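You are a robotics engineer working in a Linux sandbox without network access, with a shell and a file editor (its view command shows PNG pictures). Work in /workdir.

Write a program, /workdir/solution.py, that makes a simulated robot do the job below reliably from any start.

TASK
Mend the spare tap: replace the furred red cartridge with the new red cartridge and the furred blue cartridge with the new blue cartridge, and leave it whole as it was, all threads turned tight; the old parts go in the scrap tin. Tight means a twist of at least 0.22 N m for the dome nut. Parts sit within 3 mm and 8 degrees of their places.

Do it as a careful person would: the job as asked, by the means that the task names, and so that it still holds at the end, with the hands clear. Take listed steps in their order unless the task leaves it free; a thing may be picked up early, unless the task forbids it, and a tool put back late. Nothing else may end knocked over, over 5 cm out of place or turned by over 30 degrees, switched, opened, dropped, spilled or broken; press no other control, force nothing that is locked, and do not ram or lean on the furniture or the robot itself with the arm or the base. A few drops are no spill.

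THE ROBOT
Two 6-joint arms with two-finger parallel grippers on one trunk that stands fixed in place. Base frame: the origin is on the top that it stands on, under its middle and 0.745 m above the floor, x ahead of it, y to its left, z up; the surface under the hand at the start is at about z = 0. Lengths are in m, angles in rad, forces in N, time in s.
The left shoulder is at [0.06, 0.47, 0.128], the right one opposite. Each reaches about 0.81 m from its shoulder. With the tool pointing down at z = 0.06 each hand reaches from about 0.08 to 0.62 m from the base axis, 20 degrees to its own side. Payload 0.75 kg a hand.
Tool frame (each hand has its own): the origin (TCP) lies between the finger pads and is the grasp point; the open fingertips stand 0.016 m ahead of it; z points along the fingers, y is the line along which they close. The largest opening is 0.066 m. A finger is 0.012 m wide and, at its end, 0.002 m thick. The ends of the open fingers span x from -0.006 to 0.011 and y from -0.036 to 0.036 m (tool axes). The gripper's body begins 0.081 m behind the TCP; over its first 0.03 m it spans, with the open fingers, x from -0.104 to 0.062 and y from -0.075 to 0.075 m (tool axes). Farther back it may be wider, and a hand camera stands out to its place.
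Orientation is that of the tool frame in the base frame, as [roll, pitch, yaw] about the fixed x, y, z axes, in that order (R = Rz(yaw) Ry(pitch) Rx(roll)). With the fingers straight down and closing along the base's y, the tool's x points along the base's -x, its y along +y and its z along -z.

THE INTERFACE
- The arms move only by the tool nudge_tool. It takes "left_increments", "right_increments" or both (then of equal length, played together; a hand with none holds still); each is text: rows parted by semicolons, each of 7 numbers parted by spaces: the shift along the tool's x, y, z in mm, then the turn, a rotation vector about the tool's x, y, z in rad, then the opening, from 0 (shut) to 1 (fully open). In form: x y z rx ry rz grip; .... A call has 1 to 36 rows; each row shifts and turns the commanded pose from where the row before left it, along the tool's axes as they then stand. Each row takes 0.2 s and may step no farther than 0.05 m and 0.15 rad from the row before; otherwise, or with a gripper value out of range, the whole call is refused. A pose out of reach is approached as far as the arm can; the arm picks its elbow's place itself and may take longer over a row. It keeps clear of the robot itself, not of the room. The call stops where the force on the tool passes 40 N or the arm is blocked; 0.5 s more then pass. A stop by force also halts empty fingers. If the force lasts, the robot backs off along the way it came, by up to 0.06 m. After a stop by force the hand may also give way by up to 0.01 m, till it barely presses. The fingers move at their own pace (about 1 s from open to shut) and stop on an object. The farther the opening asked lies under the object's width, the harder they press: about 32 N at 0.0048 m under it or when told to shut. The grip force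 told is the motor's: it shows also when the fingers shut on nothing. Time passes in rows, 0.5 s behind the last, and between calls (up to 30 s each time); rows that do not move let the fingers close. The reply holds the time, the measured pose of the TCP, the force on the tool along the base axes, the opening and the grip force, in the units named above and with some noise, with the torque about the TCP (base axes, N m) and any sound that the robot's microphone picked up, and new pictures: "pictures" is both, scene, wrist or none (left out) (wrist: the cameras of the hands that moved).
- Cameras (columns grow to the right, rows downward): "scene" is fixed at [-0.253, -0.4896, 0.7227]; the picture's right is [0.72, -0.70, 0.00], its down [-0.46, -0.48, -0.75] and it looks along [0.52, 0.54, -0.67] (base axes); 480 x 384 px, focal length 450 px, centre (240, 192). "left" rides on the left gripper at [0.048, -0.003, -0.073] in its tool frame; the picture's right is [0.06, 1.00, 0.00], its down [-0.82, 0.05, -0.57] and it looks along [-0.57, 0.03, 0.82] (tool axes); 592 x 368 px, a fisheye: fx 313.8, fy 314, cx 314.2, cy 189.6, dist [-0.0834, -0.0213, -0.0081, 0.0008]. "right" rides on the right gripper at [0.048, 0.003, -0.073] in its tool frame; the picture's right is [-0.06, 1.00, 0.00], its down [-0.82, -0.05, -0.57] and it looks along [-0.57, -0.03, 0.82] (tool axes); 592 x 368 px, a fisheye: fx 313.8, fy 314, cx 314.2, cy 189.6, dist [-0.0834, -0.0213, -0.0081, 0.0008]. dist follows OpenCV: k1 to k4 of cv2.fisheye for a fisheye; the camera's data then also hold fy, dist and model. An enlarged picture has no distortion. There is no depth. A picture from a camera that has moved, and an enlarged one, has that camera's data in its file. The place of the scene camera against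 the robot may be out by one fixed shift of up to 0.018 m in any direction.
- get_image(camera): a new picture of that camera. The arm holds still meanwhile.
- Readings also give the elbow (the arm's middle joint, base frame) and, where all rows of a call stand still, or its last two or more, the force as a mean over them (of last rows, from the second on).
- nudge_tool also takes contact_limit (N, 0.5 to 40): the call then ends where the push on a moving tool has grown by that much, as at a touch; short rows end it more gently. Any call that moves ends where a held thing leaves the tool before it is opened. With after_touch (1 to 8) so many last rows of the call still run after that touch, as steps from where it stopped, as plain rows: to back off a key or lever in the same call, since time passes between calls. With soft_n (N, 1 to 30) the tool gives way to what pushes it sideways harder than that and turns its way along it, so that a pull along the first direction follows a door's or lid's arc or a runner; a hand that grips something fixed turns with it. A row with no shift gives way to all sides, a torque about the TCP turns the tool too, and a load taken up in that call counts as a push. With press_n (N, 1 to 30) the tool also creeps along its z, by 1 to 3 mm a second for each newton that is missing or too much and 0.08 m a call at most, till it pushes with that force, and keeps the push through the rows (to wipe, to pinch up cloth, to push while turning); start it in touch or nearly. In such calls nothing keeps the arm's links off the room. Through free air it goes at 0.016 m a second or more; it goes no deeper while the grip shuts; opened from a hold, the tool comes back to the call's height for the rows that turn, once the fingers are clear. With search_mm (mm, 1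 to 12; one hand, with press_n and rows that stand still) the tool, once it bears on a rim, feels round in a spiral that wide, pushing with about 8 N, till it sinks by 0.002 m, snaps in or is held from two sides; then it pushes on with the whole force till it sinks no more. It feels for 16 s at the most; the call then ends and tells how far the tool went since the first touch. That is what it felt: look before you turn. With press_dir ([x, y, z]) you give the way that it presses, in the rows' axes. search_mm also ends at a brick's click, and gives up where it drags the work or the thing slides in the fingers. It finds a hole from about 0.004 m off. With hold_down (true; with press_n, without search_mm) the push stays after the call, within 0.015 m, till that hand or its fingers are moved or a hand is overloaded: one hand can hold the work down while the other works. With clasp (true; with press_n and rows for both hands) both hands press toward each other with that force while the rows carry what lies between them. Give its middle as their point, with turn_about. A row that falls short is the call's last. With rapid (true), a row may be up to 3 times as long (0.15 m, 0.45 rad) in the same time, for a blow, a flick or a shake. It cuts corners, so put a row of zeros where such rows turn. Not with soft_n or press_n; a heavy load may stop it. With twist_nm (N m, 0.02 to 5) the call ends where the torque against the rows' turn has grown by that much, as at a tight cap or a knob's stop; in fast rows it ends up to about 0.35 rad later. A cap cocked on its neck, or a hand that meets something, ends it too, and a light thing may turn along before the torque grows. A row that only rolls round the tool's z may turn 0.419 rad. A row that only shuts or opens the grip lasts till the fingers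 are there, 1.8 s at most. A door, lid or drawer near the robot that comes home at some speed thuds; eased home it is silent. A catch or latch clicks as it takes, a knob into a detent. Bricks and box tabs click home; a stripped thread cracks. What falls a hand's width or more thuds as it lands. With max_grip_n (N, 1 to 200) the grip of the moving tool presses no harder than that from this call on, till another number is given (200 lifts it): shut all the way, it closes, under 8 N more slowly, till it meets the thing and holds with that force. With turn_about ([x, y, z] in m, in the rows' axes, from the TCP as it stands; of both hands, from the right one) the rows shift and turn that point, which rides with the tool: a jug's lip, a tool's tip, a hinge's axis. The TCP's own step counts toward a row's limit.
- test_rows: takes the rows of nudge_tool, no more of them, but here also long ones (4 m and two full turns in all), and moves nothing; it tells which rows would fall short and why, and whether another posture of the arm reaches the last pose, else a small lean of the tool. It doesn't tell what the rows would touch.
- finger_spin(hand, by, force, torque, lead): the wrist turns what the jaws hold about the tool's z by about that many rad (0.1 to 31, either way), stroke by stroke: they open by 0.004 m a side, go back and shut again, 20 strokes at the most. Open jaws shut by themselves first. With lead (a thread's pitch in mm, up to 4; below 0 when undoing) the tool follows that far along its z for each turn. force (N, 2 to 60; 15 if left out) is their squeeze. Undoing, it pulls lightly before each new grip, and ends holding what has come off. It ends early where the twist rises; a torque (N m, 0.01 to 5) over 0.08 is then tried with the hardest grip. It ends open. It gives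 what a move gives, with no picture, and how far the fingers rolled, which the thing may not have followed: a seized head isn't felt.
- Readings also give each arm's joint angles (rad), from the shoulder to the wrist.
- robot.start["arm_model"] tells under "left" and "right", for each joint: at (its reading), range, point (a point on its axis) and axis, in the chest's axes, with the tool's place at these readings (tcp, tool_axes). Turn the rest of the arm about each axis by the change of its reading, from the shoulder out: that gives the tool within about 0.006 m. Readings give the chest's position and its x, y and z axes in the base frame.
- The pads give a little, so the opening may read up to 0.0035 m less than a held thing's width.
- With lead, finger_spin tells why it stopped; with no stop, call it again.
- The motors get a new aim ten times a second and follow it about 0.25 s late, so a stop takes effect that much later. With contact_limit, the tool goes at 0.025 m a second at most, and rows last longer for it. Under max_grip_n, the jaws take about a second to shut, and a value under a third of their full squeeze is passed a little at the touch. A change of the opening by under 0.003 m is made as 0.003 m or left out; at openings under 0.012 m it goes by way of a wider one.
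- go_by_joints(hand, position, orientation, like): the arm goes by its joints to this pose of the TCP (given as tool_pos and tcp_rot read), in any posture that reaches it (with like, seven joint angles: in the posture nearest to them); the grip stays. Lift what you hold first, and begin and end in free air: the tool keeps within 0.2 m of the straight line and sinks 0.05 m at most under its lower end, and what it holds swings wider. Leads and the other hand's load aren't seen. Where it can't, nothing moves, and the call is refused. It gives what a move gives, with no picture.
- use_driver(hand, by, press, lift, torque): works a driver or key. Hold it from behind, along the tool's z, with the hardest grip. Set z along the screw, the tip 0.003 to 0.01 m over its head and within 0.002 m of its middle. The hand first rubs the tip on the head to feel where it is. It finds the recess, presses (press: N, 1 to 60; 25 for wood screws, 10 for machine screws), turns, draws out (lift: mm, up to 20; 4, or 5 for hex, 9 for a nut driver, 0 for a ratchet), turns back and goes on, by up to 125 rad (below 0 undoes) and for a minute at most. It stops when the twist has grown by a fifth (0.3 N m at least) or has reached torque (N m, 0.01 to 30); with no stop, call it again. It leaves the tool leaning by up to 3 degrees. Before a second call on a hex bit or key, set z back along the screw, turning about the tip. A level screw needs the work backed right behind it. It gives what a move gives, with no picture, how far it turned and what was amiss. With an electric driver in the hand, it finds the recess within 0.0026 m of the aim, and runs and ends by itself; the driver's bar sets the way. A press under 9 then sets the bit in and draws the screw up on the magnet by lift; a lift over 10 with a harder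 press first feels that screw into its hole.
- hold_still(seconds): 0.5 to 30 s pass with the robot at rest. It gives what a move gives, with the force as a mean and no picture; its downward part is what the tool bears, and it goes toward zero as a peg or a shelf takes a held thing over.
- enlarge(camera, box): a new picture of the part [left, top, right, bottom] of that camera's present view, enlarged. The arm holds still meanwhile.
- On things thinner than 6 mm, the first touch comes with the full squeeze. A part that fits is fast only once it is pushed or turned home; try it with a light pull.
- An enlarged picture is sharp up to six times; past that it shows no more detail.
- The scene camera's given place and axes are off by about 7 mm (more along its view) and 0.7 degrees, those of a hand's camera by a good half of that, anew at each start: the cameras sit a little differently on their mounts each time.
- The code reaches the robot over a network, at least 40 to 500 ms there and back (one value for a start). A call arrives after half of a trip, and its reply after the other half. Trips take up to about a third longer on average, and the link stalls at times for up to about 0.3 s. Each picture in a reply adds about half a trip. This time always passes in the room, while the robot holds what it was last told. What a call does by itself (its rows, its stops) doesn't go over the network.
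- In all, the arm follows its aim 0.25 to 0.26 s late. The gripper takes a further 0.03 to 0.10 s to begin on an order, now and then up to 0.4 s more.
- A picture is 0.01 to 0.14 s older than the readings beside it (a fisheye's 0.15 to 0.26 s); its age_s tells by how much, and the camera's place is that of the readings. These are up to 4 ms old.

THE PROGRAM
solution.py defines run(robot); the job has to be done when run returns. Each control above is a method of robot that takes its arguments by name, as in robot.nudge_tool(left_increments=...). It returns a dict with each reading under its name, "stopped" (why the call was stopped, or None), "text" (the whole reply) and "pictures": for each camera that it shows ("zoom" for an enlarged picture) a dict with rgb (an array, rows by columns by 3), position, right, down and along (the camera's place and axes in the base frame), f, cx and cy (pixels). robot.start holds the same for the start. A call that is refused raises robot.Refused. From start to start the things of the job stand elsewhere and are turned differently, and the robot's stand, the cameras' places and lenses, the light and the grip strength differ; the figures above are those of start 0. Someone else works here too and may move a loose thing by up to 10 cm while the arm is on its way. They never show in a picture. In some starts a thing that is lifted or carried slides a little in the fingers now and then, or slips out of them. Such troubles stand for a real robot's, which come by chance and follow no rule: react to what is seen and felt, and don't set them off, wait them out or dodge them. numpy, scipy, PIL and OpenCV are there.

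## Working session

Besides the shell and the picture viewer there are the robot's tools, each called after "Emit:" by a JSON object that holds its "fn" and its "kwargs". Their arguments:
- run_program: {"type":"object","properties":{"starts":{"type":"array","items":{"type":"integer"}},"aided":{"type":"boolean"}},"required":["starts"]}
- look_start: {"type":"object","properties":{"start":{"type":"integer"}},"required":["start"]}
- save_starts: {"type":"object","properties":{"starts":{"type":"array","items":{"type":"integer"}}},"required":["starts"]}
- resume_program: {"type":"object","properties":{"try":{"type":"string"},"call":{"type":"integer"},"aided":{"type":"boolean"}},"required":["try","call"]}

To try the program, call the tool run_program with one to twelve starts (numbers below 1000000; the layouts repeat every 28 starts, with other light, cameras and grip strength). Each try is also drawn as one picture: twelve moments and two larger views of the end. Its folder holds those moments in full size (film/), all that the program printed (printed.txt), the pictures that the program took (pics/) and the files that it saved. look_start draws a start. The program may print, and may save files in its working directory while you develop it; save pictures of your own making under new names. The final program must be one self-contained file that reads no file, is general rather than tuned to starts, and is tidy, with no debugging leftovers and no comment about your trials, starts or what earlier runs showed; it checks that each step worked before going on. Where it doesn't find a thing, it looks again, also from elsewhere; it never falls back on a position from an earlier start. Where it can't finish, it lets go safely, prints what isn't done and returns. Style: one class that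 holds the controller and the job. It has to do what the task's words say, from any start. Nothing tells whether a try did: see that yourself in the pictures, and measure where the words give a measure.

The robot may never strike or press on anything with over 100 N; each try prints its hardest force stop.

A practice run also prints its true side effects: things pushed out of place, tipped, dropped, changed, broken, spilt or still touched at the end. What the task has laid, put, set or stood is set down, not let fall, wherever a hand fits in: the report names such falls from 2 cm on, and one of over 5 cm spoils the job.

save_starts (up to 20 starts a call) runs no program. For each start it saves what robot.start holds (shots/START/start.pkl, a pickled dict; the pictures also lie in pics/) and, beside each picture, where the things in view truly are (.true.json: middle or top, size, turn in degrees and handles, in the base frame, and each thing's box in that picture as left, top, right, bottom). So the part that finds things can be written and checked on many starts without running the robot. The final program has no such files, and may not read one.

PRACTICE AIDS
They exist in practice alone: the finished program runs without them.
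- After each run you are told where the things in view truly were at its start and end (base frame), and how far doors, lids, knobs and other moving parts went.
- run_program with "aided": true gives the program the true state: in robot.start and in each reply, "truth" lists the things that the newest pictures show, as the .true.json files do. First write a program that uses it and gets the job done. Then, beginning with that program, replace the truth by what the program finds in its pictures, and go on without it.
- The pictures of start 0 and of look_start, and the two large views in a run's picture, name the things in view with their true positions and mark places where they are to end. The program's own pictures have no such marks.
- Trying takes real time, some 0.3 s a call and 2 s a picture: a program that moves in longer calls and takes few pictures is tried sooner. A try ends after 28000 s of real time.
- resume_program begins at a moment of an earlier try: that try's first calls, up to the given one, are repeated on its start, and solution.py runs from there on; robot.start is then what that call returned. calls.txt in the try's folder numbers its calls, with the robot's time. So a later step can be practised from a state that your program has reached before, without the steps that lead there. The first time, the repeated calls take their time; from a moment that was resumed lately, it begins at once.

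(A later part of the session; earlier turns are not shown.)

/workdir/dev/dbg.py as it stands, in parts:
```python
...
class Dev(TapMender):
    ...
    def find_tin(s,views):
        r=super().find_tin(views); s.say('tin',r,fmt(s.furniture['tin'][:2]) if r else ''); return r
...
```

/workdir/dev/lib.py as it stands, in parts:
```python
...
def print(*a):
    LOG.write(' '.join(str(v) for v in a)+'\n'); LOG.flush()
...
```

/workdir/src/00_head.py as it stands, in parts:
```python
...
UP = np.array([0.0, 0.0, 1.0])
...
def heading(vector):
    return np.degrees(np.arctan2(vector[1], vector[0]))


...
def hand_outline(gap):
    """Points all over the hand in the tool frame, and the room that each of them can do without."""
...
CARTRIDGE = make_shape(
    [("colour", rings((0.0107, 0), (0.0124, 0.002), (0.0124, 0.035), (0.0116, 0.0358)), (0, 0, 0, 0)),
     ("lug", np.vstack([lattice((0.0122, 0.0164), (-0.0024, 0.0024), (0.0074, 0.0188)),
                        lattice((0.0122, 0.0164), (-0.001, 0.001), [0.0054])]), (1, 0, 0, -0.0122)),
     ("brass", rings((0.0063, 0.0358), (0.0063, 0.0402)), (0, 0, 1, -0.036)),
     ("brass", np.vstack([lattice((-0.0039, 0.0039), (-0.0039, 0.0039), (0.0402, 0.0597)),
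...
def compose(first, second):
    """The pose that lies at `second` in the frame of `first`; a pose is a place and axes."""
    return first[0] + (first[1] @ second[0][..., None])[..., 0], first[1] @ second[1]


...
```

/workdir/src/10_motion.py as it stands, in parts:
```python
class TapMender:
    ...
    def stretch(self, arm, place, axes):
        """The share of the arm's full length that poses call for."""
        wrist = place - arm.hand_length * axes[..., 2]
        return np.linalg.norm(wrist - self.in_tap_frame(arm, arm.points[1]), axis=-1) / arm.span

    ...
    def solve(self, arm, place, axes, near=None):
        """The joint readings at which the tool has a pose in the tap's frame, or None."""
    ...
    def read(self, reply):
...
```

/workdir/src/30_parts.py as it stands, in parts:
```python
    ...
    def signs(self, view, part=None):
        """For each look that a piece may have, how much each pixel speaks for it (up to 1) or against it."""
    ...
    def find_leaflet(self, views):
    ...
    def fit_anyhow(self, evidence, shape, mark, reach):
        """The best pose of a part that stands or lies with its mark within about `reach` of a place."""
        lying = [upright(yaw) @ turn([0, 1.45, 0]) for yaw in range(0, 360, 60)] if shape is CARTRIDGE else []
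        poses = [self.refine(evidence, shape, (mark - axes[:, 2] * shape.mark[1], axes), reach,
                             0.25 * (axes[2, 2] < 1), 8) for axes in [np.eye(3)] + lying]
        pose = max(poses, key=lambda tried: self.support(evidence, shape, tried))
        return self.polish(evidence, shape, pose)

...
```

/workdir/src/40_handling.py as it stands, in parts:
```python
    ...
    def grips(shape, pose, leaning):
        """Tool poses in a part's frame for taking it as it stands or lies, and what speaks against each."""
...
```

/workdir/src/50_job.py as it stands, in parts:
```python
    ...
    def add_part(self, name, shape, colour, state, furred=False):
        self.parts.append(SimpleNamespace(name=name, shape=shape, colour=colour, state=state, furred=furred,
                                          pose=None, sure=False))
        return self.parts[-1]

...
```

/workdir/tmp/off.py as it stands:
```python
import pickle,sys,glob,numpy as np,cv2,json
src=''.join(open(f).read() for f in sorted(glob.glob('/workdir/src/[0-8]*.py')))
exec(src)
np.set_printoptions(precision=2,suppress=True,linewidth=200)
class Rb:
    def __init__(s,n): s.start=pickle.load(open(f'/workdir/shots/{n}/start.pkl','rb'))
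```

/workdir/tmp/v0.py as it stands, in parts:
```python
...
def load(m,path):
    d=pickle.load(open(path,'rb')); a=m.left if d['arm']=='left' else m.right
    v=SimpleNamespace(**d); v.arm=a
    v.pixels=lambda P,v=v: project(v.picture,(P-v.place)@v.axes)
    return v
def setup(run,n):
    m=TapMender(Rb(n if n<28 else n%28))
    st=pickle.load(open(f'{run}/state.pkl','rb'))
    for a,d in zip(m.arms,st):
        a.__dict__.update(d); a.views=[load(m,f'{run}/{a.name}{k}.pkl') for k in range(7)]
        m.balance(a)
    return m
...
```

```bash
cd /workdir && cat > tmp/p2.py <<'E'
exec(open('/workdir/tmp/v0.py').read())
for n in (4,19):
    run=f'runs/019_start{n}'; m=setup(run,n); T,O=pickle.load(open(run+'/truth.pkl','rb'))
    views=m.left.views+m.right.views
    m.find_leaflet(views); m.find_tin(views)
    c='blue'
    part=m.add_part(c,CARTRIDGE,c,'loose'); t=T[f'new {c} cartridge']; C=np.array(t['centre'])-O
    ev=[(v,m.signs(v,part)) for v in (load(m,f'{run}/{c}{k}.pkl') for k in range(2))]
    part.pose=m.fit_anyhow(ev,CARTRIDGE,C,.005); part.sure=True
    g,cost=m.grips(CARTRIDGE,part.pose,True); P,A=compose(part.pose,g); a=m.right
    room=np.min([m.room(a,P+r*UP,A,*hand_outline(.046),[c]) for r in (0,.025,.05)],0)
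    print('slab deck col tube mouth hot cold board table post foot shoulder leaflet tin')
    for i in range(len(P)): print(np.round(P[i]*1000),round(heading(-A[i][:,0])),np.round(A[i][:,2]*57),round(float(m.stretch(a,P[i],A[i])),3),m.solve(a,P[i],A[i]) is not None,np.round(room[i]*1000).astype(int))
E
python3 tmp/p2.py
```

```text
slab deck col tube mouth hot cold board table post foot shoulder leaflet tin
[143. -33.  20.] 0 [-33.  -0. -47.] 1.168 False [ 72 105 112 125 252 127 105  23  13 442 432 490 -80 168]
[143. -33.  23.] 0 [-33.  -0. -47.] 1.169 False [ 72 105 112 126 252 127 105  23  16 442 432 490 -78 169]
[143. -33.  20.] 0 [-20.  -0. -53.] 1.117 False [ 74 107  95 102 231 115  89  24  11 423 421 474 -52 164]
[143. -33.  23.] 0 [-20.  -0. -53.] 1.118 False [ 74 107  95 102 231 115  89  25  14 423 422 474 -50 165]
[143. -33.  20.] 0 [ -7.  -0. -57.] 1.062 False [ 68  87  73  81 209  95  68  27  11 401 398 458 -20 156]
[143. -33.  23.] 0 [ -7.  -0. -57.] 1.062 False [ 69  89  73  80 209  95  68  27  14 401 398 458 -18 157]
[143. -33.  20.] 0 [  7.   0. -57.] 1.005 False [ 54  62  53  60 188  73  49  28   9 380 376 440  15 148]
[143. -33.  23.] 0 [  7.   0. -57.] 1.005 False [ 57  64  53  60 188  73  49  29  12 380 377 440  17 149]
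[143. -33.  20.] 0 [ 20.   0. -53.] 0.95 True [ 34  39  35  42 165  52  34  25   8 337 355 422  20 140]
[143. -33.  23.] 0 [ 20.   0. -53.] 0.951 True [ 37  41  35  42 165  52  34  27  11 337 356 422  22 142]
[143. -33.  20.] 0 [ 33.   0. -47.] 0.901 True [ 11  18   6   5 109  36   2  20   8 292 324 401  19 135]
[143. -33.  23.] 0 [ 33.   0. -47.] 0.902 True [ 14  20   8   8 110  36   2  23  11 292 325 402  21 136]
[143. -33.  20.] -180 [ 33.   0. -47.] 0.901 True [  3 -22 -11  -1  86  36   2  22  13 278 273 397  16 135]
[143. -33.  23.] -180 [ 33.   0. -47.] 0.902 True [  6 -20 -11  -3  86  36   2  24  16 278 273 397  18 136]
[143. -33.  20.] -180 [ 20.   0. -53.] 0.95 True [ 37  12 -11  -1 105  52   2  28  11 298 302 408  15 140]
[143. -33.  23.] -180 [ 20.   0. -53.] 0.951 True [ 39  15 -11   1 105  52   2  31  14 298 303 408  17 142]
[143. -33.  20.] -180 [  7.   0. -57.] 1.005 False [ 53  46   2  10 135  70   5  32  11 327 332 426  16 148]
[143. -33.  23.] -180 [  7.   0. -57.] 1.005 False [ 55  49   2   9 136  70   6  34  14 327 333 426  18 149]
[143. -33.  20.] -180 [ -7.  -0. -57.] 1.062 False [ 69  80  28  36 165  77  25  34   9 358 362 444  10 156]
[143. -33.  23.] -180 [ -7.  -0. -57.] 1.062 False [ 70  83  29  36 165  77  26  35  12 358 363 444  12 157]
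[143. -33.  20.] -180 [-20.  -0. -53.] 1.117 False [ 77 110  61  66 195  95  57  33   8 388 397 464 -13 164]
[143. -33.  23.] -180 [-20.  -0. -53.] 1.118 False [ 77 110  62  67 195  96  59  33  11 388 398 465 -11 165]
[143. -33.  20.] -180 [-33.  -0. -47.] 1.168 False [ 79 112  97 102 230 121  92  29   8 421 433 489 -34 168]
[143. -33.  23.] -180 [-33.  -0. -47.] 1.169 False [ 79 112  98 102 230 122  94  30  11 421 434 489 -32 169]
slab deck col tube mouth hot cold board table post foot shoulder leaflet tin
[151. -83.  15.] 3 [-33.  -2. -47.] 1.086 False [ 79 112 131 143 266 156 111  29   8 454 435 439 -75 211]
[151. -83.  18.] 3 [-33.  -2. -47.] 1.087 False [ 79 112 131 142 265 156 111  29  11 454 435 439 -73 212]
[151. -83.  15.] 3 [-20.  -1. -53.] 1.028 False [ 80 113 121 128 248 140  92  31   7 439 426 426 -48 204]
[151. -83.  18.] 3 [-20.  -1. -53.] 1.029 False [ 81 114 121 128 248 140  92  31  10 439 427 426 -46 205]
[151. -83.  15.] 3 [ -7.  -0. -57.] 0.965 True [ 72  90 102 110 227 124  70  33   6 418 403 407 -15 198]
[151. -83.  18.] 3 [ -7.  -0. -57.] 0.966 True [ 73  92 102 110 227 124  70  34   9 418 403 407 -14 199]
[151. -83.  15.] 3 [  7.   0. -57.] 0.899 True [ 52  66  79  87 208 107  48  31   5 398 382 386  20 192]
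[151. -83.  18.] 3 [  7.   0. -57.] 0.9 True [ 55  68  79  87 208 107  48  32   8 398 383 386  21 193]
[151. -83.  15.] 3 [ 20.   1. -53.] 0.835 True [ 29  44  56  63 176  93  30  25   3 351 362 364  25 187]
[151. -83.  18.] 3 [ 20.   1. -53.] 0.835 True [ 32  45  56  63 178  93  30  28   6 351 362 365  26 188]
[151. -83.  15.] 3 [ 33.   2. -47.] 0.776 True [  7  23  36  43 126  84  16  18   3 308 325 323  23 185]
[151. -83.  18.] 3 [ 33.   2. -47.] 0.777 True [ 10  24  36  43 127  84  16  21   6 308 326 323  25 185]
[151. -83.  15.] -177 [ 33.   2. -47.] 0.776 True [ -2 -23  36  43 112  84 -24  20   8 299 279 314  20 185]
[151. -83.  18.] -177 [ 33.   2. -47.] 0.777 True [  1 -23  36  43 112  84 -24  23  11 299 279 314  22 185]
[151. -83.  15.] -177 [ 20.   1. -53.] 0.835 True [ 33   9  46  54 129  93 -24  27   7 317 307 329  20 187]
[151. -83.  18.] -177 [ 20.   1. -53.] 0.835 True [ 36  12  46  54 129  93 -23  29  10 317 307 329  22 188]
[151. -83.  15.] -177 [  7.   0. -57.] 0.899 True [ 55  45  51  58 155 107   0  34   6 345 336 352  20 192]
[151. -83.  18.] -177 [  7.   0. -57.] 0.9 True [ 56  48  51  58 155 107   1  36   9 345 337 352  22 193]
[151. -83.  15.] -177 [ -7.  -0. -57.] 0.965 True [ 70  80  64  72 182 124  27  38   5 373 365 374  15 198]
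[151. -83.  18.] -177 [ -7.  -0. -57.] 0.966 True [ 72  82  64  71 182 124  28  39   8 373 366 374  17 199]
[151. -83.  15.] -177 [-20.  -1. -53.] 1.028 False [ 82 113  86  92 211 140  61  39   3 402 399 399  -8 204]
[151. -83.  18.] -177 [-20.  -1. -53.] 1.029 False [ 83 115  87  93 211 140  62  40   6 402 400 399  -7 205]
[151. -83.  15.] -177 [-33.  -2. -47.] 1.086 False [ 86 119 116 122 243 155  97  36   3 434 434 428 -29 211]
[151. -83.  18.] -177 [-33.  -2. -47.] 1.087 False [ 86 119 117 122 244 155  98  36   6 434 435 428 -27 212]
```

```bash
cd /workdir && wc -l src/*.py dev/dbg.py && cat src/00_head.py src/10_motion.py
```

```text
  252 src/00_head.py
  274 src/10_motion.py
   75 src/15_plan.py
  169 src/20_calib.py
   83 src/25_survey.py
  255 src/30_parts.py
  150 src/40_handling.py
  245 src/50_job.py
    4 src/90_run.py
  126 dev/dbg.py
 1633 total
"""Mend the spare tap: swap both furred cartridges for new ones and put the tap together again.

All places are in the tap's frame: its origin lies on the table midway between the two valves,
x points away from the spout's mouth, y towards the hot valve and z up.
"""
from itertools import islice, product
from types import SimpleNamespace

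import cv2
import numpy as np
from scipy.ndimage import gaussian_filter1d, map_coordinates
from scipy.optimize import least_squares
from scipy.spatial.transform import Rotation

# The robot.
JOINTS = [0, 1, 3, 4, 5, 6]
FULL_GAP = 0.066
# How far each of an arm's errors (see make_arm) may be expected to lie from its first guess.
ERROR_SPREAD = np.array([0.01] * 3 + [0.04] * 3 + [0.005] * 3 + [0.008] * 3 + [0.02, 0.02, 0.004, 0.05])
# Corners of a finger's outline in the tool frame, y counted outwards from its pad.
FINGER = np.array([[0.0135, 0.0148, -0.0100], [0.00965, 0.0, 0.0155],
                   [-0.0005, -0.0002, 0.0155], [-0.0179, 0.0047, -0.0300]])

# Where the shut fingers end.
FINGERTIP = np.array([0.0046, 0.0, 0.0155])
# How stiffly the joints follow their aim, in N m per rad.
STIFFNESS = np.array([220, 220, 220, 40, 40, 20])

# The tap, the slab under it and the green of the board under that.
BOARD_Z, SLAB_Z = 0.009, 0.0365
SLAB = (-0.060, 0.060, -0.135, 0.135)
BOARD = (-0.1662, 0.1058, -0.296, 0.296)
VALVE_Y, BOSS_Z, SPINDLE_Z = 0.09, 0.078, 0.125
CAP_Z, CAP_RADIUS = 0.139, 0.0099
# Half the scrap tin's length and width, the heights of its floor and rim, and the leaflet's lean and half width.
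TIN, TIN_FLOOR, TIN_RIM = (0.075, 0.055), 0.013, 0.033
LEAFLET_LEAN, LEAFLET_HALF = 0.62, 0.21
UP = np.array([0.0, 0.0, 1.0])

# The agreement between a picture and a part's shape from which the part counts as seen.
PLAINLY_SEEN = 0.35
# The wrist's torque reading (N m) at which a dome nut is tight, with the wrist's own friction allowed for.
TIGHT = 0.45
# The nut's pitch, and by how many degrees one stroke of the wrist turns it.
PITCH, STROKE = 0.0015, 300
# How far from its foot a lying cartridge is gripped, and what the fingers then read.
BODY_GRIP, BODY_WIDTH = 0.032, 0.0238
ATTEMPTS = 5


class Trouble(Exception):
    """A step has failed."""


def turn(vector):
    return Rotation.from_rotvec(vector).as_matrix()


def turn_of(matrix):
    return Rotation.from_matrix(matrix).as_rotvec()


def unit(vector):
    vector = np.asarray(vector, float)
    return vector / (np.linalg.norm(vector, axis=-1, keepdims=True) + 1e-12)


def wrap(angle, period=360.0):
    return (angle + period / 2) % period - period / 2


def heading(vector):
    return np.degrees(np.arctan2(vector[1], vector[0]))


def upright(yaw):
    return turn(np.radians(yaw) * UP)


def downward(yaw, lean=0.0):
    """The tool pointing down, its camera looking along `yaw`; `lean` swings the tips that way."""
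    return upright(yaw) @ turn([0, np.radians(180 - lean), 0])


def lattice(*axes):
    return np.array(list(product(*axes)), float)


def block(middle, half, rounding=0.0, axes=np.eye(3)):
    """An obstacle: a box grown all round by `rounding`."""
    return np.asarray(middle, float), axes, np.asarray(half, float), rounding


# Slab, deck, the spout's column, tube and mouth, and the valves.
TAP = [block((0, 0, 0), (SLAB[1], SLAB[3], SLAB_Z)), block((0, 0, 0), (0, VALVE_Y, 0.036), 0.027),
       block((0, 0, 0), (0, 0, 0.13), 0.02), block((-0.065, 0, 0.138), (0.065, 0, 0), 0.013),
       block((-0.13, 0, 0.12), (0, 0, 0.02), 0.013),
       *[block((0, y, 0.09), (0.012, 0.012, 0.033), 0.017) for y in (VALVE_Y, -VALVE_Y)]]

WORK_BOARD = block((-0.03, 0, 0), (0.14, 0.3, BOARD_Z))


def hand_outline(gap):
    """Points all over the hand in the tool frame, and the room that each of them can do without."""
    finger = np.vstack([lattice(x, (gap / 2, gap / 2 + y), [z]) for x, y, z in (
        ((-0.001, 0.010), 0.003, 0.0155), ((-0.005, 0.012), 0.009, 0.003), ((-0.010, 0.014), 0.016, -0.010),
        ((-0.016, 0.018), 0.025, -0.023), ((-0.022, 0.022), 0.034, -0.036), ((-0.035, 0, 0.03), 0.036, -0.055))])
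    points = np.vstack([finger, finger * [1, -1, 1],
                        lattice((-0.035, 0, 0.035), np.linspace(-0.075, 0.075, 7), (-0.081, -0.111)),
                        lattice((0.045, 0.062), (-0.012, 0.012), (-0.078, -0.095)),
                        lattice((-0.07, -0.108), (-0.025, 0, 0.025), (-0.1, -0.125, -0.15)),
                        lattice((-0.035, 0.035), (-0.035, 0.035), (-0.15, -0.19, -0.23))])
    return points, np.clip(0.005 + 0.2 * points[:, 2], 0, 0.0065)


def rings(*sizes):
    """Points on circles about the z axis, each given by its radius and height."""
    angles = np.linspace(0, 2 * np.pi, 24, endpoint=False)
    return np.array([(radius * np.cos(a), radius * np.sin(a), height) for radius, height in sizes for a in angles])


def make_shape(pieces, **measures):
    """A part made of convex pieces, each with a look, its points and a plane that parts it from the first."""
    looks, points, planes = zip(*pieces)
    ends = np.cumsum([0] + [len(p) for p in points])
    points = np.vstack(points)
    low, high = points.min(0), points.max(0)
    return SimpleNamespace(looks=looks, points=points, spans=[slice(a, b) for a, b in zip(ends, ends[1:])],
                           planes=np.array(planes, float), middle=(low + high) / 2, half=(high - low) / 2,
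                           corners=lattice(*zip(low, high)), **measures)


# A part's origin is the middle of its foot, and a cartridge's lug points along its x. It is told from afar
# by its mark (look, height, radius), and taken at the height `grip` with the fingers `opening` apart, which
# then read `width`. On the tap its foot lies at the height `seat`.
CARTRIDGE = make_shape(
    [("colour", rings((0.0107, 0), (0.0124, 0.002), (0.0124, 0.035), (0.0116, 0.0358)), (0, 0, 0, 0)),
     ("lug", np.vstack([lattice((0.0122, 0.0164), (-0.0024, 0.0024), (0.0074, 0.0188)),
                        lattice((0.0122, 0.0164), (-0.001, 0.001), [0.0054])]), (1, 0, 0, -0.0122)),
     ("brass", rings((0.0063, 0.0358), (0.0063, 0.0402)), (0, 0, 1, -0.036)),
     ("brass", np.vstack([lattice((-0.0039, 0.0039), (-0.0039, 0.0039), (0.0402, 0.0597)),
                          lattice((-0.0028, 0.0028), (-0.0028, 0.0028), [0.0617])]), (0, 0, 1, -0.036))],
    mark=("colour", 0.018, 0.014), grip=0.0592, opening=0.046, width=0.0068, seat=0.063)
HEAD = make_shape(
    [("mirror", rings((0.011, 0), (0.012, 0.03)), (0, 0, 0, 0)),
     *[("metal", lattice((0.012, 0.027), (-0.004, 0.004), (0.02, 0.023)) @ upright(yaw).T,
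        (*upright(yaw)[:, 0], -0.012)) for yaw in (0, 90, 180, 270)],
     ("colour", rings((CAP_RADIUS, 0.032)), (0, 0, 1, -0.03))],
    mark=("colour", 0.032, 0.01), grip=0.0195, opening=FULL_GAP, width=0.0533, seat=0.107)
NUT = make_shape(
    [("mirror", rings((0.023, 0), (0.023, 0.022)), (0, 0, 0, 0)),
     ("metal", rings((0.0205, 0.025), (0.017, 0.031), (0.011, 0.0345)), (0, 0, 1, -0.022)),
     ("hole", rings((0.008, 0.035)), (0, 0, 1, -0.035))],
    mark=("metal", 0.03, 0.018), grip=0.0185, opening=0.059, width=0.0461, seat=0.069)


def compose(first, second):
    """The pose that lies at `second` in the frame of `first`; a pose is a place and axes."""
    return first[0] + (first[1] @ second[0][..., None])[..., 0], first[1] @ second[1]


def invert(pose):
    back = np.swapaxes(pose[1], -1, -2)
    return -(back @ pose[0][..., None])[..., 0], back


def raised(pose, height):
    return pose[0] + height * UP, pose[1]


def tipped(axes, tilt):
    """Axes swung the shortest way until their z is `tilt` degrees off the vertical."""
    swing = np.radians(tilt) - np.arccos(np.clip(axes[2, 2], -1, 1))
    return turn(swing * unit(np.cross(UP, axes[:, 2]))) @ axes


def stands(pose):
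    return pose[1][2, 2] > np.cos(np.radians(12))


def ramp(value, low, high):
    """Rises from -1 at `low` to 1 at `high`."""
    return np.clip(2 * (value - low) / (high - low) - 1, -1, 1)


def climb(score, spread, rounds, crowd=36):
    """The offsets from zero that score best, by a search whose random tries follow the better ones."""
    random, size = np.random.default_rng(0), len(spread)
    mean, scatter = np.zeros(size), np.eye(size)
    for _ in range(rounds):
        tries = mean + random.standard_normal((crowd, size)) @ np.linalg.cholesky(scatter).T
        tries[0] = mean
        scores = score(tries * spread)
        better = tries[np.argsort(-scores)[:crowd // 4]] - mean
        scatter = 0.55 * scatter + 0.45 * better.T @ better / len(better) + 1e-9 * np.eye(size)
        mean = mean + better.mean(0)
    return tries[scores.argmax()] * spread, scores.max()


def project(lens, points):
    """Pixels of points given in a camera's own axes."""
    x, y, z = np.moveaxis(points, -1, 0)
    if "dist" in lens:
        off_axis = np.hypot(x, y) + 1e-12
        angle = np.arctan2(off_axis, z)
        scale = angle * np.polyval([*lens["dist"][::-1], 1], np.minimum(angle, 1.3) ** 2) / off_axis
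    else:
        scale = 1 / np.maximum(z, 1e-4)
    return np.stack([lens["f"] * scale * x + lens["cx"],
                     lens.get("fy", lens["f"]) * scale * y + lens["cy"]], -1)


def sight_lines(lens, pixels):
    """Directions of pixels in a camera's own axes."""
    pixels = np.asarray(pixels, float)
    x = (pixels[..., 0] - lens["cx"]) / lens["f"]
    y = (pixels[..., 1] - lens["cy"]) / lens.get("fy", lens["f"])
    if "dist" not in lens:
        return unit(np.stack([x, y, np.ones_like(x)], -1))
    radius = np.hypot(x, y) + 1e-12
    table = np.linspace(0, 1.3, 400)
    angle = np.interp(radius, table * np.polyval([*lens["dist"][::-1], 1], table ** 2), table)
    return np.stack([np.sin(angle) * x / radius, np.sin(angle) * y / radius, np.cos(angle)], -1)


def sample(image, pixels, order=1):
    return map_coordinates(image, [pixels[..., 1], pixels[..., 0]], order=order, cval=0)


def find_edges(image, usable, pixels, normals, reach):
    """Where `image` rises most steeply along each normal: the places and the steepness."""
    steps = np.arange(-reach - 4, reach + 4.01, 0.5)
    line = pixels[:, None] + steps[None, :, None] * normals[:, None]
    along = (normals[:, ::-1] * [1.5, -1.5])[:, None]
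    profile = sum(sample(image, line + k * along) for k in (-1, 0, 1)) / 3
    slope = 2 * gaussian_filter1d(profile, 2.4, axis=1, order=1)
    slope[sample(usable, line, 0) == 0] = 0
    slope[:, :8] = slope[:, -8:] = 0
    rows, best = np.arange(len(pixels)), np.clip(slope.argmax(1), 1, len(steps) - 2)
    before, peak, after = slope[rows, best - 1], slope[rows, best], slope[rows, best + 1]
    offset = steps[best] + 0.25 * np.clip((before - after) / (before - 2 * peak + after - 1e-9), -2, 2)
    return pixels + offset[:, None] * normals, np.where((before > 0) & (after > 0), peak, 0)


def edge_normals(to_pixels, points, tangents, outwards):
    """Pixels of points on an edge, and the edge's normals there that point to the `outwards` side."""
    pixels = to_pixels(points)
    normals = unit(to_pixels(points + 1e-4 * tangents) - pixels)[:, ::-1] * [-1, 1]
    side = ((to_pixels(points + 1e-4 * outwards) - pixels) * normals).sum(1)
    return pixels, normals * np.sign(side)[:, None]


class TapMender:
    """Controls both arms, finds the things with the hand cameras and does the job."""

    def __init__(self, robot):
        self.robot = robot
        self.left, self.right = self.arms = [self.make_arm("left", 1), self.make_arm("right", -1)]
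        self.read(robot.start)
        self.parts, self.furniture = [], {}

    # ------------------------------------------------------------------ kinematics

    def make_arm(self, name, side):
        start = self.robot.start
        model, picture = start["arm_model"][name], start["pictures"][name]
        chest, axes = np.array(start["chest position"]), np.array(start["chest axes"])
        tool = Rotation.from_euler("xyz", start[name + "_tcp_rot"]).as_matrix()
        shoulder, elbow, wrist = np.array(model["point"])[[1, 3, 5]]
        return SimpleNamespace(
            name=name, side=side, colour="red" if side > 0 else "blue", grip=1.0, load=None, width=0.0, aside=False,
            span=np.linalg.norm(elbow - shoulder) + np.linalg.norm(wrist - elbow),
            hand_length=np.linalg.norm(model["tcp"] - wrist),
            at=np.array(model["at"])[JOINTS], limits=np.array(model["range"])[JOINTS],
            points=np.array(model["point"])[JOINTS] @ axes + chest,
            axes=unit(np.array(model["axis"])[JOINTS] @ axes),
            tcp=np.array(model["tcp"]) @ axes + chest,
            tool=turn(turn_of((np.array(model["tool_axes"]) @ axes).T)),
            camera_place=tool.T @ (picture["position"] - np.array(start[name + "_tool_pos"])),
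            camera_axes=tool.T @ self.picture_axes(picture), lens=picture,
            # Joint offsets (6), shift and turn of the camera (3 + 3), the tap's origin and yaw (3 + 1).
            errors=np.zeros(16), expected=np.zeros(16), outlines=[], views=[], white=None,
            # Half of each joint's dead band, and where the command stands within it.
            play=np.radians([0.22, 0.8, 0.33, 0.22, 0.35, 0.35]), slack=np.zeros(6))

    @staticmethod
    def picture_axes(picture):
        return turn(turn_of(np.c_[picture["right"], picture["down"], picture["along"]]))

    @staticmethod
    def forward(arm, joints):
        """The tool's place, axes and Jacobian in the base frame."""
        rotation, shift, axes, points = np.eye(3), np.zeros(3), [], []
        for axis, point, step in zip(arm.axes, arm.points, turn(arm.axes * (joints - arm.at)[:, None])):
            axes.append(rotation @ axis)
            points.append(rotation @ point + shift)
            shift = shift + rotation @ (point - step @ point)
            rotation = rotation @ step
        place = rotation @ arm.tcp + shift
        return place, rotation @ arm.tool, np.c_[np.cross(axes, place - np.array(points)), axes].T

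    def inverse(self, arm, place, axes, joints):
        """The joints next to the given ones that reach a pose in the base frame, or None."""
        for _ in range(40):
            now, now_axes, jacobian = self.forward(arm, joints)
            error = np.r_[place - now, turn_of(axes @ now_axes.T)]
            if np.abs(error).max() < 1e-5:
                return joints
            step = np.linalg.solve(jacobian.T @ jacobian + 1e-6 * np.eye(6), jacobian.T @ error)
            joints = joints + step / max(1, np.abs(step).max() / 0.4)
        return None

    def pose(self, arm, joints=None, errors=None):
        """The tool's true place and axes in the tap's frame."""
        errors = arm.errors if errors is None else errors
        place, axes, _ = self.forward(arm, (arm.joints if joints is None else joints) + errors[:6])
        back = turn(-errors[15] * UP)
        return back @ (place - errors[12:15]), back @ axes

    @staticmethod
    def in_tap_frame(arm, point):
        return (point - arm.errors[12:15]) @ turn(arm.errors[15] * UP)

    def stretch(self, arm, place, axes):
        """The share of the arm's full length that poses call for."""
        wrist = place - arm.hand_length * axes[..., 2]
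        return np.linalg.norm(wrist - self.in_tap_frame(arm, arm.points[1]), axis=-1) / arm.span

    def within_reach(self, arm, place, axes):
        """A pose, its tips swung outwards as far as the arm needs to reach the place."""
        place = np.asarray(place, float)
        hinge = unit(np.cross(place - self.in_tap_frame(arm, arm.points[1]), UP))
        for lean in np.radians(np.arange(0, 60, 3)):
            leaned = turn(lean * hinge) @ axes
            if self.stretch(arm, place, leaned) < 0.98:
                break
        return place, leaned

    def solve(self, arm, place, axes, near=None):
        """The joint readings at which the tool has a pose in the tap's frame, or None."""
        if self.stretch(arm, place, axes) > 1:
            return None
        out = turn(arm.errors[15] * UP)
        place, axes = out @ place + arm.errors[12:15], out @ axes
        if near is None:
            waist = arm.at[0] + np.radians(heading(place - arm.points[0]) - heading(arm.tcp - arm.points[0]))
            near = np.array([waist, 0, 1.2, 0, 1.5, waist - np.radians(heading(-axes[:, 0]))])
        joints = self.inverse(arm, place, axes, near + arm.errors[:6])
        if joints is None:
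            return None
        joints = joints - arm.errors[:6]
        joints[5] = wrap(joints[5], 2 * np.pi)
        margin = np.array([0.1, 0.1, 0.25, 0.1, 0.1, 0.15])
        inside = (joints > arm.limits[:, 0] + margin) & (joints < arm.limits[:, 1] - margin)
        return joints if inside.all() else None

    def mount(self, arm, errors=None):
        """The camera's true place and axes in the tool frame."""
        errors = arm.errors if errors is None else errors
        return arm.camera_place + errors[6:9], turn(errors[9:12]) @ arm.camera_axes

    # ------------------------------------------------------------------ motion

    def read(self, reply):
        self.reply = reply
        for arm in self.arms:
            name = arm.name
            if name + "_tool_pos" not in reply:
                continue
            coarse = np.array(reply[name + "_joint angles"])[JOINTS]
            axes = Rotation.from_euler("xyz", reply[name + "_tcp_rot"]).as_matrix()
            fine = self.inverse(arm, np.array(reply[name + "_tool_pos"]), axes, coarse)
            arm.joints = coarse if fine is None or np.abs(fine - coarse).max() > 0.02 else fine
            arm.gap, arm.squeeze = reply[name + "_finger_gap"], reply[name + "_grasp_force"]
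            arm.force, arm.moment = np.array(reply[name + "_force"]), np.array(reply[name + "_moment"])
        return reply

    def send(self, arm, rows, **options):
        """Plays rows of shift (m) and turn; returns why the arm was stopped, or None."""
        for first in range(0, len(rows), 36):
            text = ";".join(" ".join(f"{v:.5f}" for v in (*np.multiply(row[:3], 1000), *row[3:], arm.grip))
                            for row in rows[first:first + 36])
            reply = self.read(self.robot.nudge_tool(**{arm.name + "_increments": text}, **options))
            if reply["stopped"]:
                arm.slack = np.zeros(6)
                return reply["stopped"]
        return None

    def follow(self, arm, path, rest=0, dead=0.0, slow=1, touching=False, **options):
        """Leads the joints along a path, taking up each one's dead band wherever it reverses."""
        before, slack = arm.joints, np.clip(arm.slack, -arm.play, arm.play)
        commands, last = [before + arm.slack], before
        for joints in path:
            moving = np.abs(joints - last) > np.maximum(dead, 1e-4)
            slack = np.where(moving, np.sign(joints - last) * arm.play, slack)
            last = np.where(moving, joints, last)
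            commands.append(last + slack)
        rows = []
        for start, end in zip(commands, commands[1:]):
            place, axes, _ = self.forward(arm, start)
            next_place, next_axes, _ = self.forward(arm, end)
            shift, spin = axes.T @ (next_place - place), turn_of(axes.T @ next_axes)
            parts = int(max(np.linalg.norm(shift) / 0.048, np.linalg.norm(spin) / 0.148)) + slow
            rows += [np.r_[turn(spin * i / parts).T @ shift, spin] / parts for i in range(parts)]
        arm.aside = False
        stopped = self.send(arm, rows + [np.zeros(6)] * rest, **options)
        if not stopped:
            arm.slack = commands[-1] - arm.joints
            if not touching:
                far = np.abs(arm.joints - before) > 3 * arm.play
                arm.slack = np.where(far, slack, np.clip(arm.slack, -arm.play, arm.play))
        return stopped

    def push(self, arm, place, axes, force, slow=4):
        """Aims so far beyond a pose that the soft joints, held there, push upwards with a force."""
        goal = self.solve(arm, place, axes, arm.joints)
        if goal is None:
            raise Trouble(f"the {arm.name} arm cannot reach {np.round(place, 3)}")
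        levers = self.forward(arm, goal + arm.errors[:6])[2][2]
        return self.follow(arm, [goal + force * levers / STIFFNESS], rest=1, dead=np.radians(0.03), slow=slow,
                           touching=True)

    def ease(self, arm):
        """Takes a push off without moving."""
        self.follow(arm, [arm.joints], slow=2)

    def drive(self, arm, place, axes, limit, stride=0.003):
        """Works the hand straight up or down to a pose, with no more force than it needs, and eases off.

        Returns by how much it stayed short of the pose when the force reached its limit.
        """
        height = self.pose(arm)[0][2]
        way, force = np.sign(place[2] - height), 0.0
        while way * (place[2] - height) > 0.0003 and force <= limit:
            before, step = height, min(stride, abs(place[2] - height))
            self.check(arm, self.push(arm, np.r_[place[:2], height + way * step], axes, way * force))
            height = self.pose(arm)[0][2]
            if way * (height - before) < step / 3:
                force += 2 + force // 8
        self.ease(arm)
        return way * (place[2] - height)

    @staticmethod
    def check(arm, stopped):
        if stopped:
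            raise Trouble(f"the {arm.name} arm {stopped}")

    def line(self, arm, place, axes, step, start=None):
        """Joint readings along the straight line to a pose; the wrist rolls the way it has room."""
        start = arm.joints if start is None else start
        goal = self.solve(arm, place, axes)
        if goal is None:
            return None
        first, first_axes = self.pose(arm, start)
        spin = turn_of(first_axes.T @ self.pose(arm, np.r_[goal[:5], start[5]])[1])
        roll = goal[5] - start[5]
        count = int(max(np.linalg.norm(place - first) / step,
                        (np.linalg.norm(spin) + abs(roll)) / 0.135)) + 1
        path, joints = [], start
        for i in range(1, count + 1):
            joints = self.solve(arm, first + (place - first) * i / count,
                                first_axes @ turn(spin * i / count), joints)
            if joints is None:
                joints = start + (goal - start) * i / count
            path.append(np.r_[joints[:5], start[5] + roll * i / count])
        return path

    def route(self, arm, poses, step):
        """Joint readings along straight lines through poses, each a place and axes, or None."""
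        path = []
        for place, axes in poses:
            part = self.line(arm, np.asarray(place, float), axes, step, path[-1] if path else None)
            if part is None:
                return None
            path += part
        return path

    def move(self, arm, *poses, step=0.03, rest=0):
        """Moves through poses in free air."""
        path = self.route(arm, poses, step)
        if path is None:
            raise Trouble(f"the {arm.name} arm cannot reach {np.round(poses[-1][0], 3)}")
        self.check(arm, self.follow(arm, path, rest))

    def settle(self, arm, place, axes, within=0.0006, point=(0, 0, 0), tries=10):
        """Corrects the pose until a point of the tool is within reach of its aim; returns the miss."""
        aim = place + axes @ point
        for attempt in range(tries + 1):
            now, now_axes = self.pose(arm)
            error, twist = aim - now - now_axes @ point, turn_of(axes @ now_axes.T)
            miss = np.linalg.norm(error * [1, 1, 0.4])
            level = np.linalg.norm(twist) < np.radians(0.8)
            if (level and miss < within * (1 + attempt / tries)) or attempt == tries:
                return miss
            goal = self.solve(arm, place, axes, arm.joints)
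            if goal is None:
                raise Trouble(f"the {arm.name} arm cannot reach {np.round(place, 3)}")
            if level:
                # The wrist sticks and slips, so the three big joints take up what it leaves.
                goal = arm.joints.copy()
                reached = lambda q: (lambda p, r: p + r @ point)(*self.pose(arm, q))
                slopes = np.array([reached(goal + 1e-4 * e) - reached(goal) for e in np.eye(6)[:3]]).T / 1e-4
                goal[:3] += np.linalg.solve(slopes, error)
            path = [arm.joints + (goal - arm.joints) * k for k in (0.5, 0.85, 1.0)]
            self.check(arm, self.follow(arm, path, rest=1, dead=np.radians(0.006)))

    def measure_play(self, arm):
        """Swings every joint to and fro to learn its dead band."""
        middle, swing = arm.joints, np.radians([1.5, 2.5, 1.5, 1.5, 1.5, 1.5]) * [1, 1, 1, 1, 1, -1]
        guess, ends = arm.play.copy(), []
        for way in (1, -1, 1, -1, 1):
            start, command = arm.joints, arm.joints + arm.slack
            goal = middle + way * swing
            self.follow(arm, [start + (goal - start) * k for k in (0.3, 0.6, 0.8, 0.92, 1.0)], rest=1)
            ends.append(way * (goal + way * guess - command - (arm.joints - start)) / 2)
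        arm.play = np.clip(np.mean(ends[1:], 0), 0.3 * guess, 3 * guess)
        arm.slack = np.sign(swing) * arm.play

    def jaws(self, arm, gap, force=200):
        """Opens the fingers to a gap, or shuts them (gap 0) with a force."""
        arm.grip = min(gap / FULL_GAP, 1.0)
        self.send(arm, [np.zeros(6)], max_grip_n=force)

    def rest(self, seconds=0.5):
        self.read(self.robot.hold_still(seconds=seconds))
```

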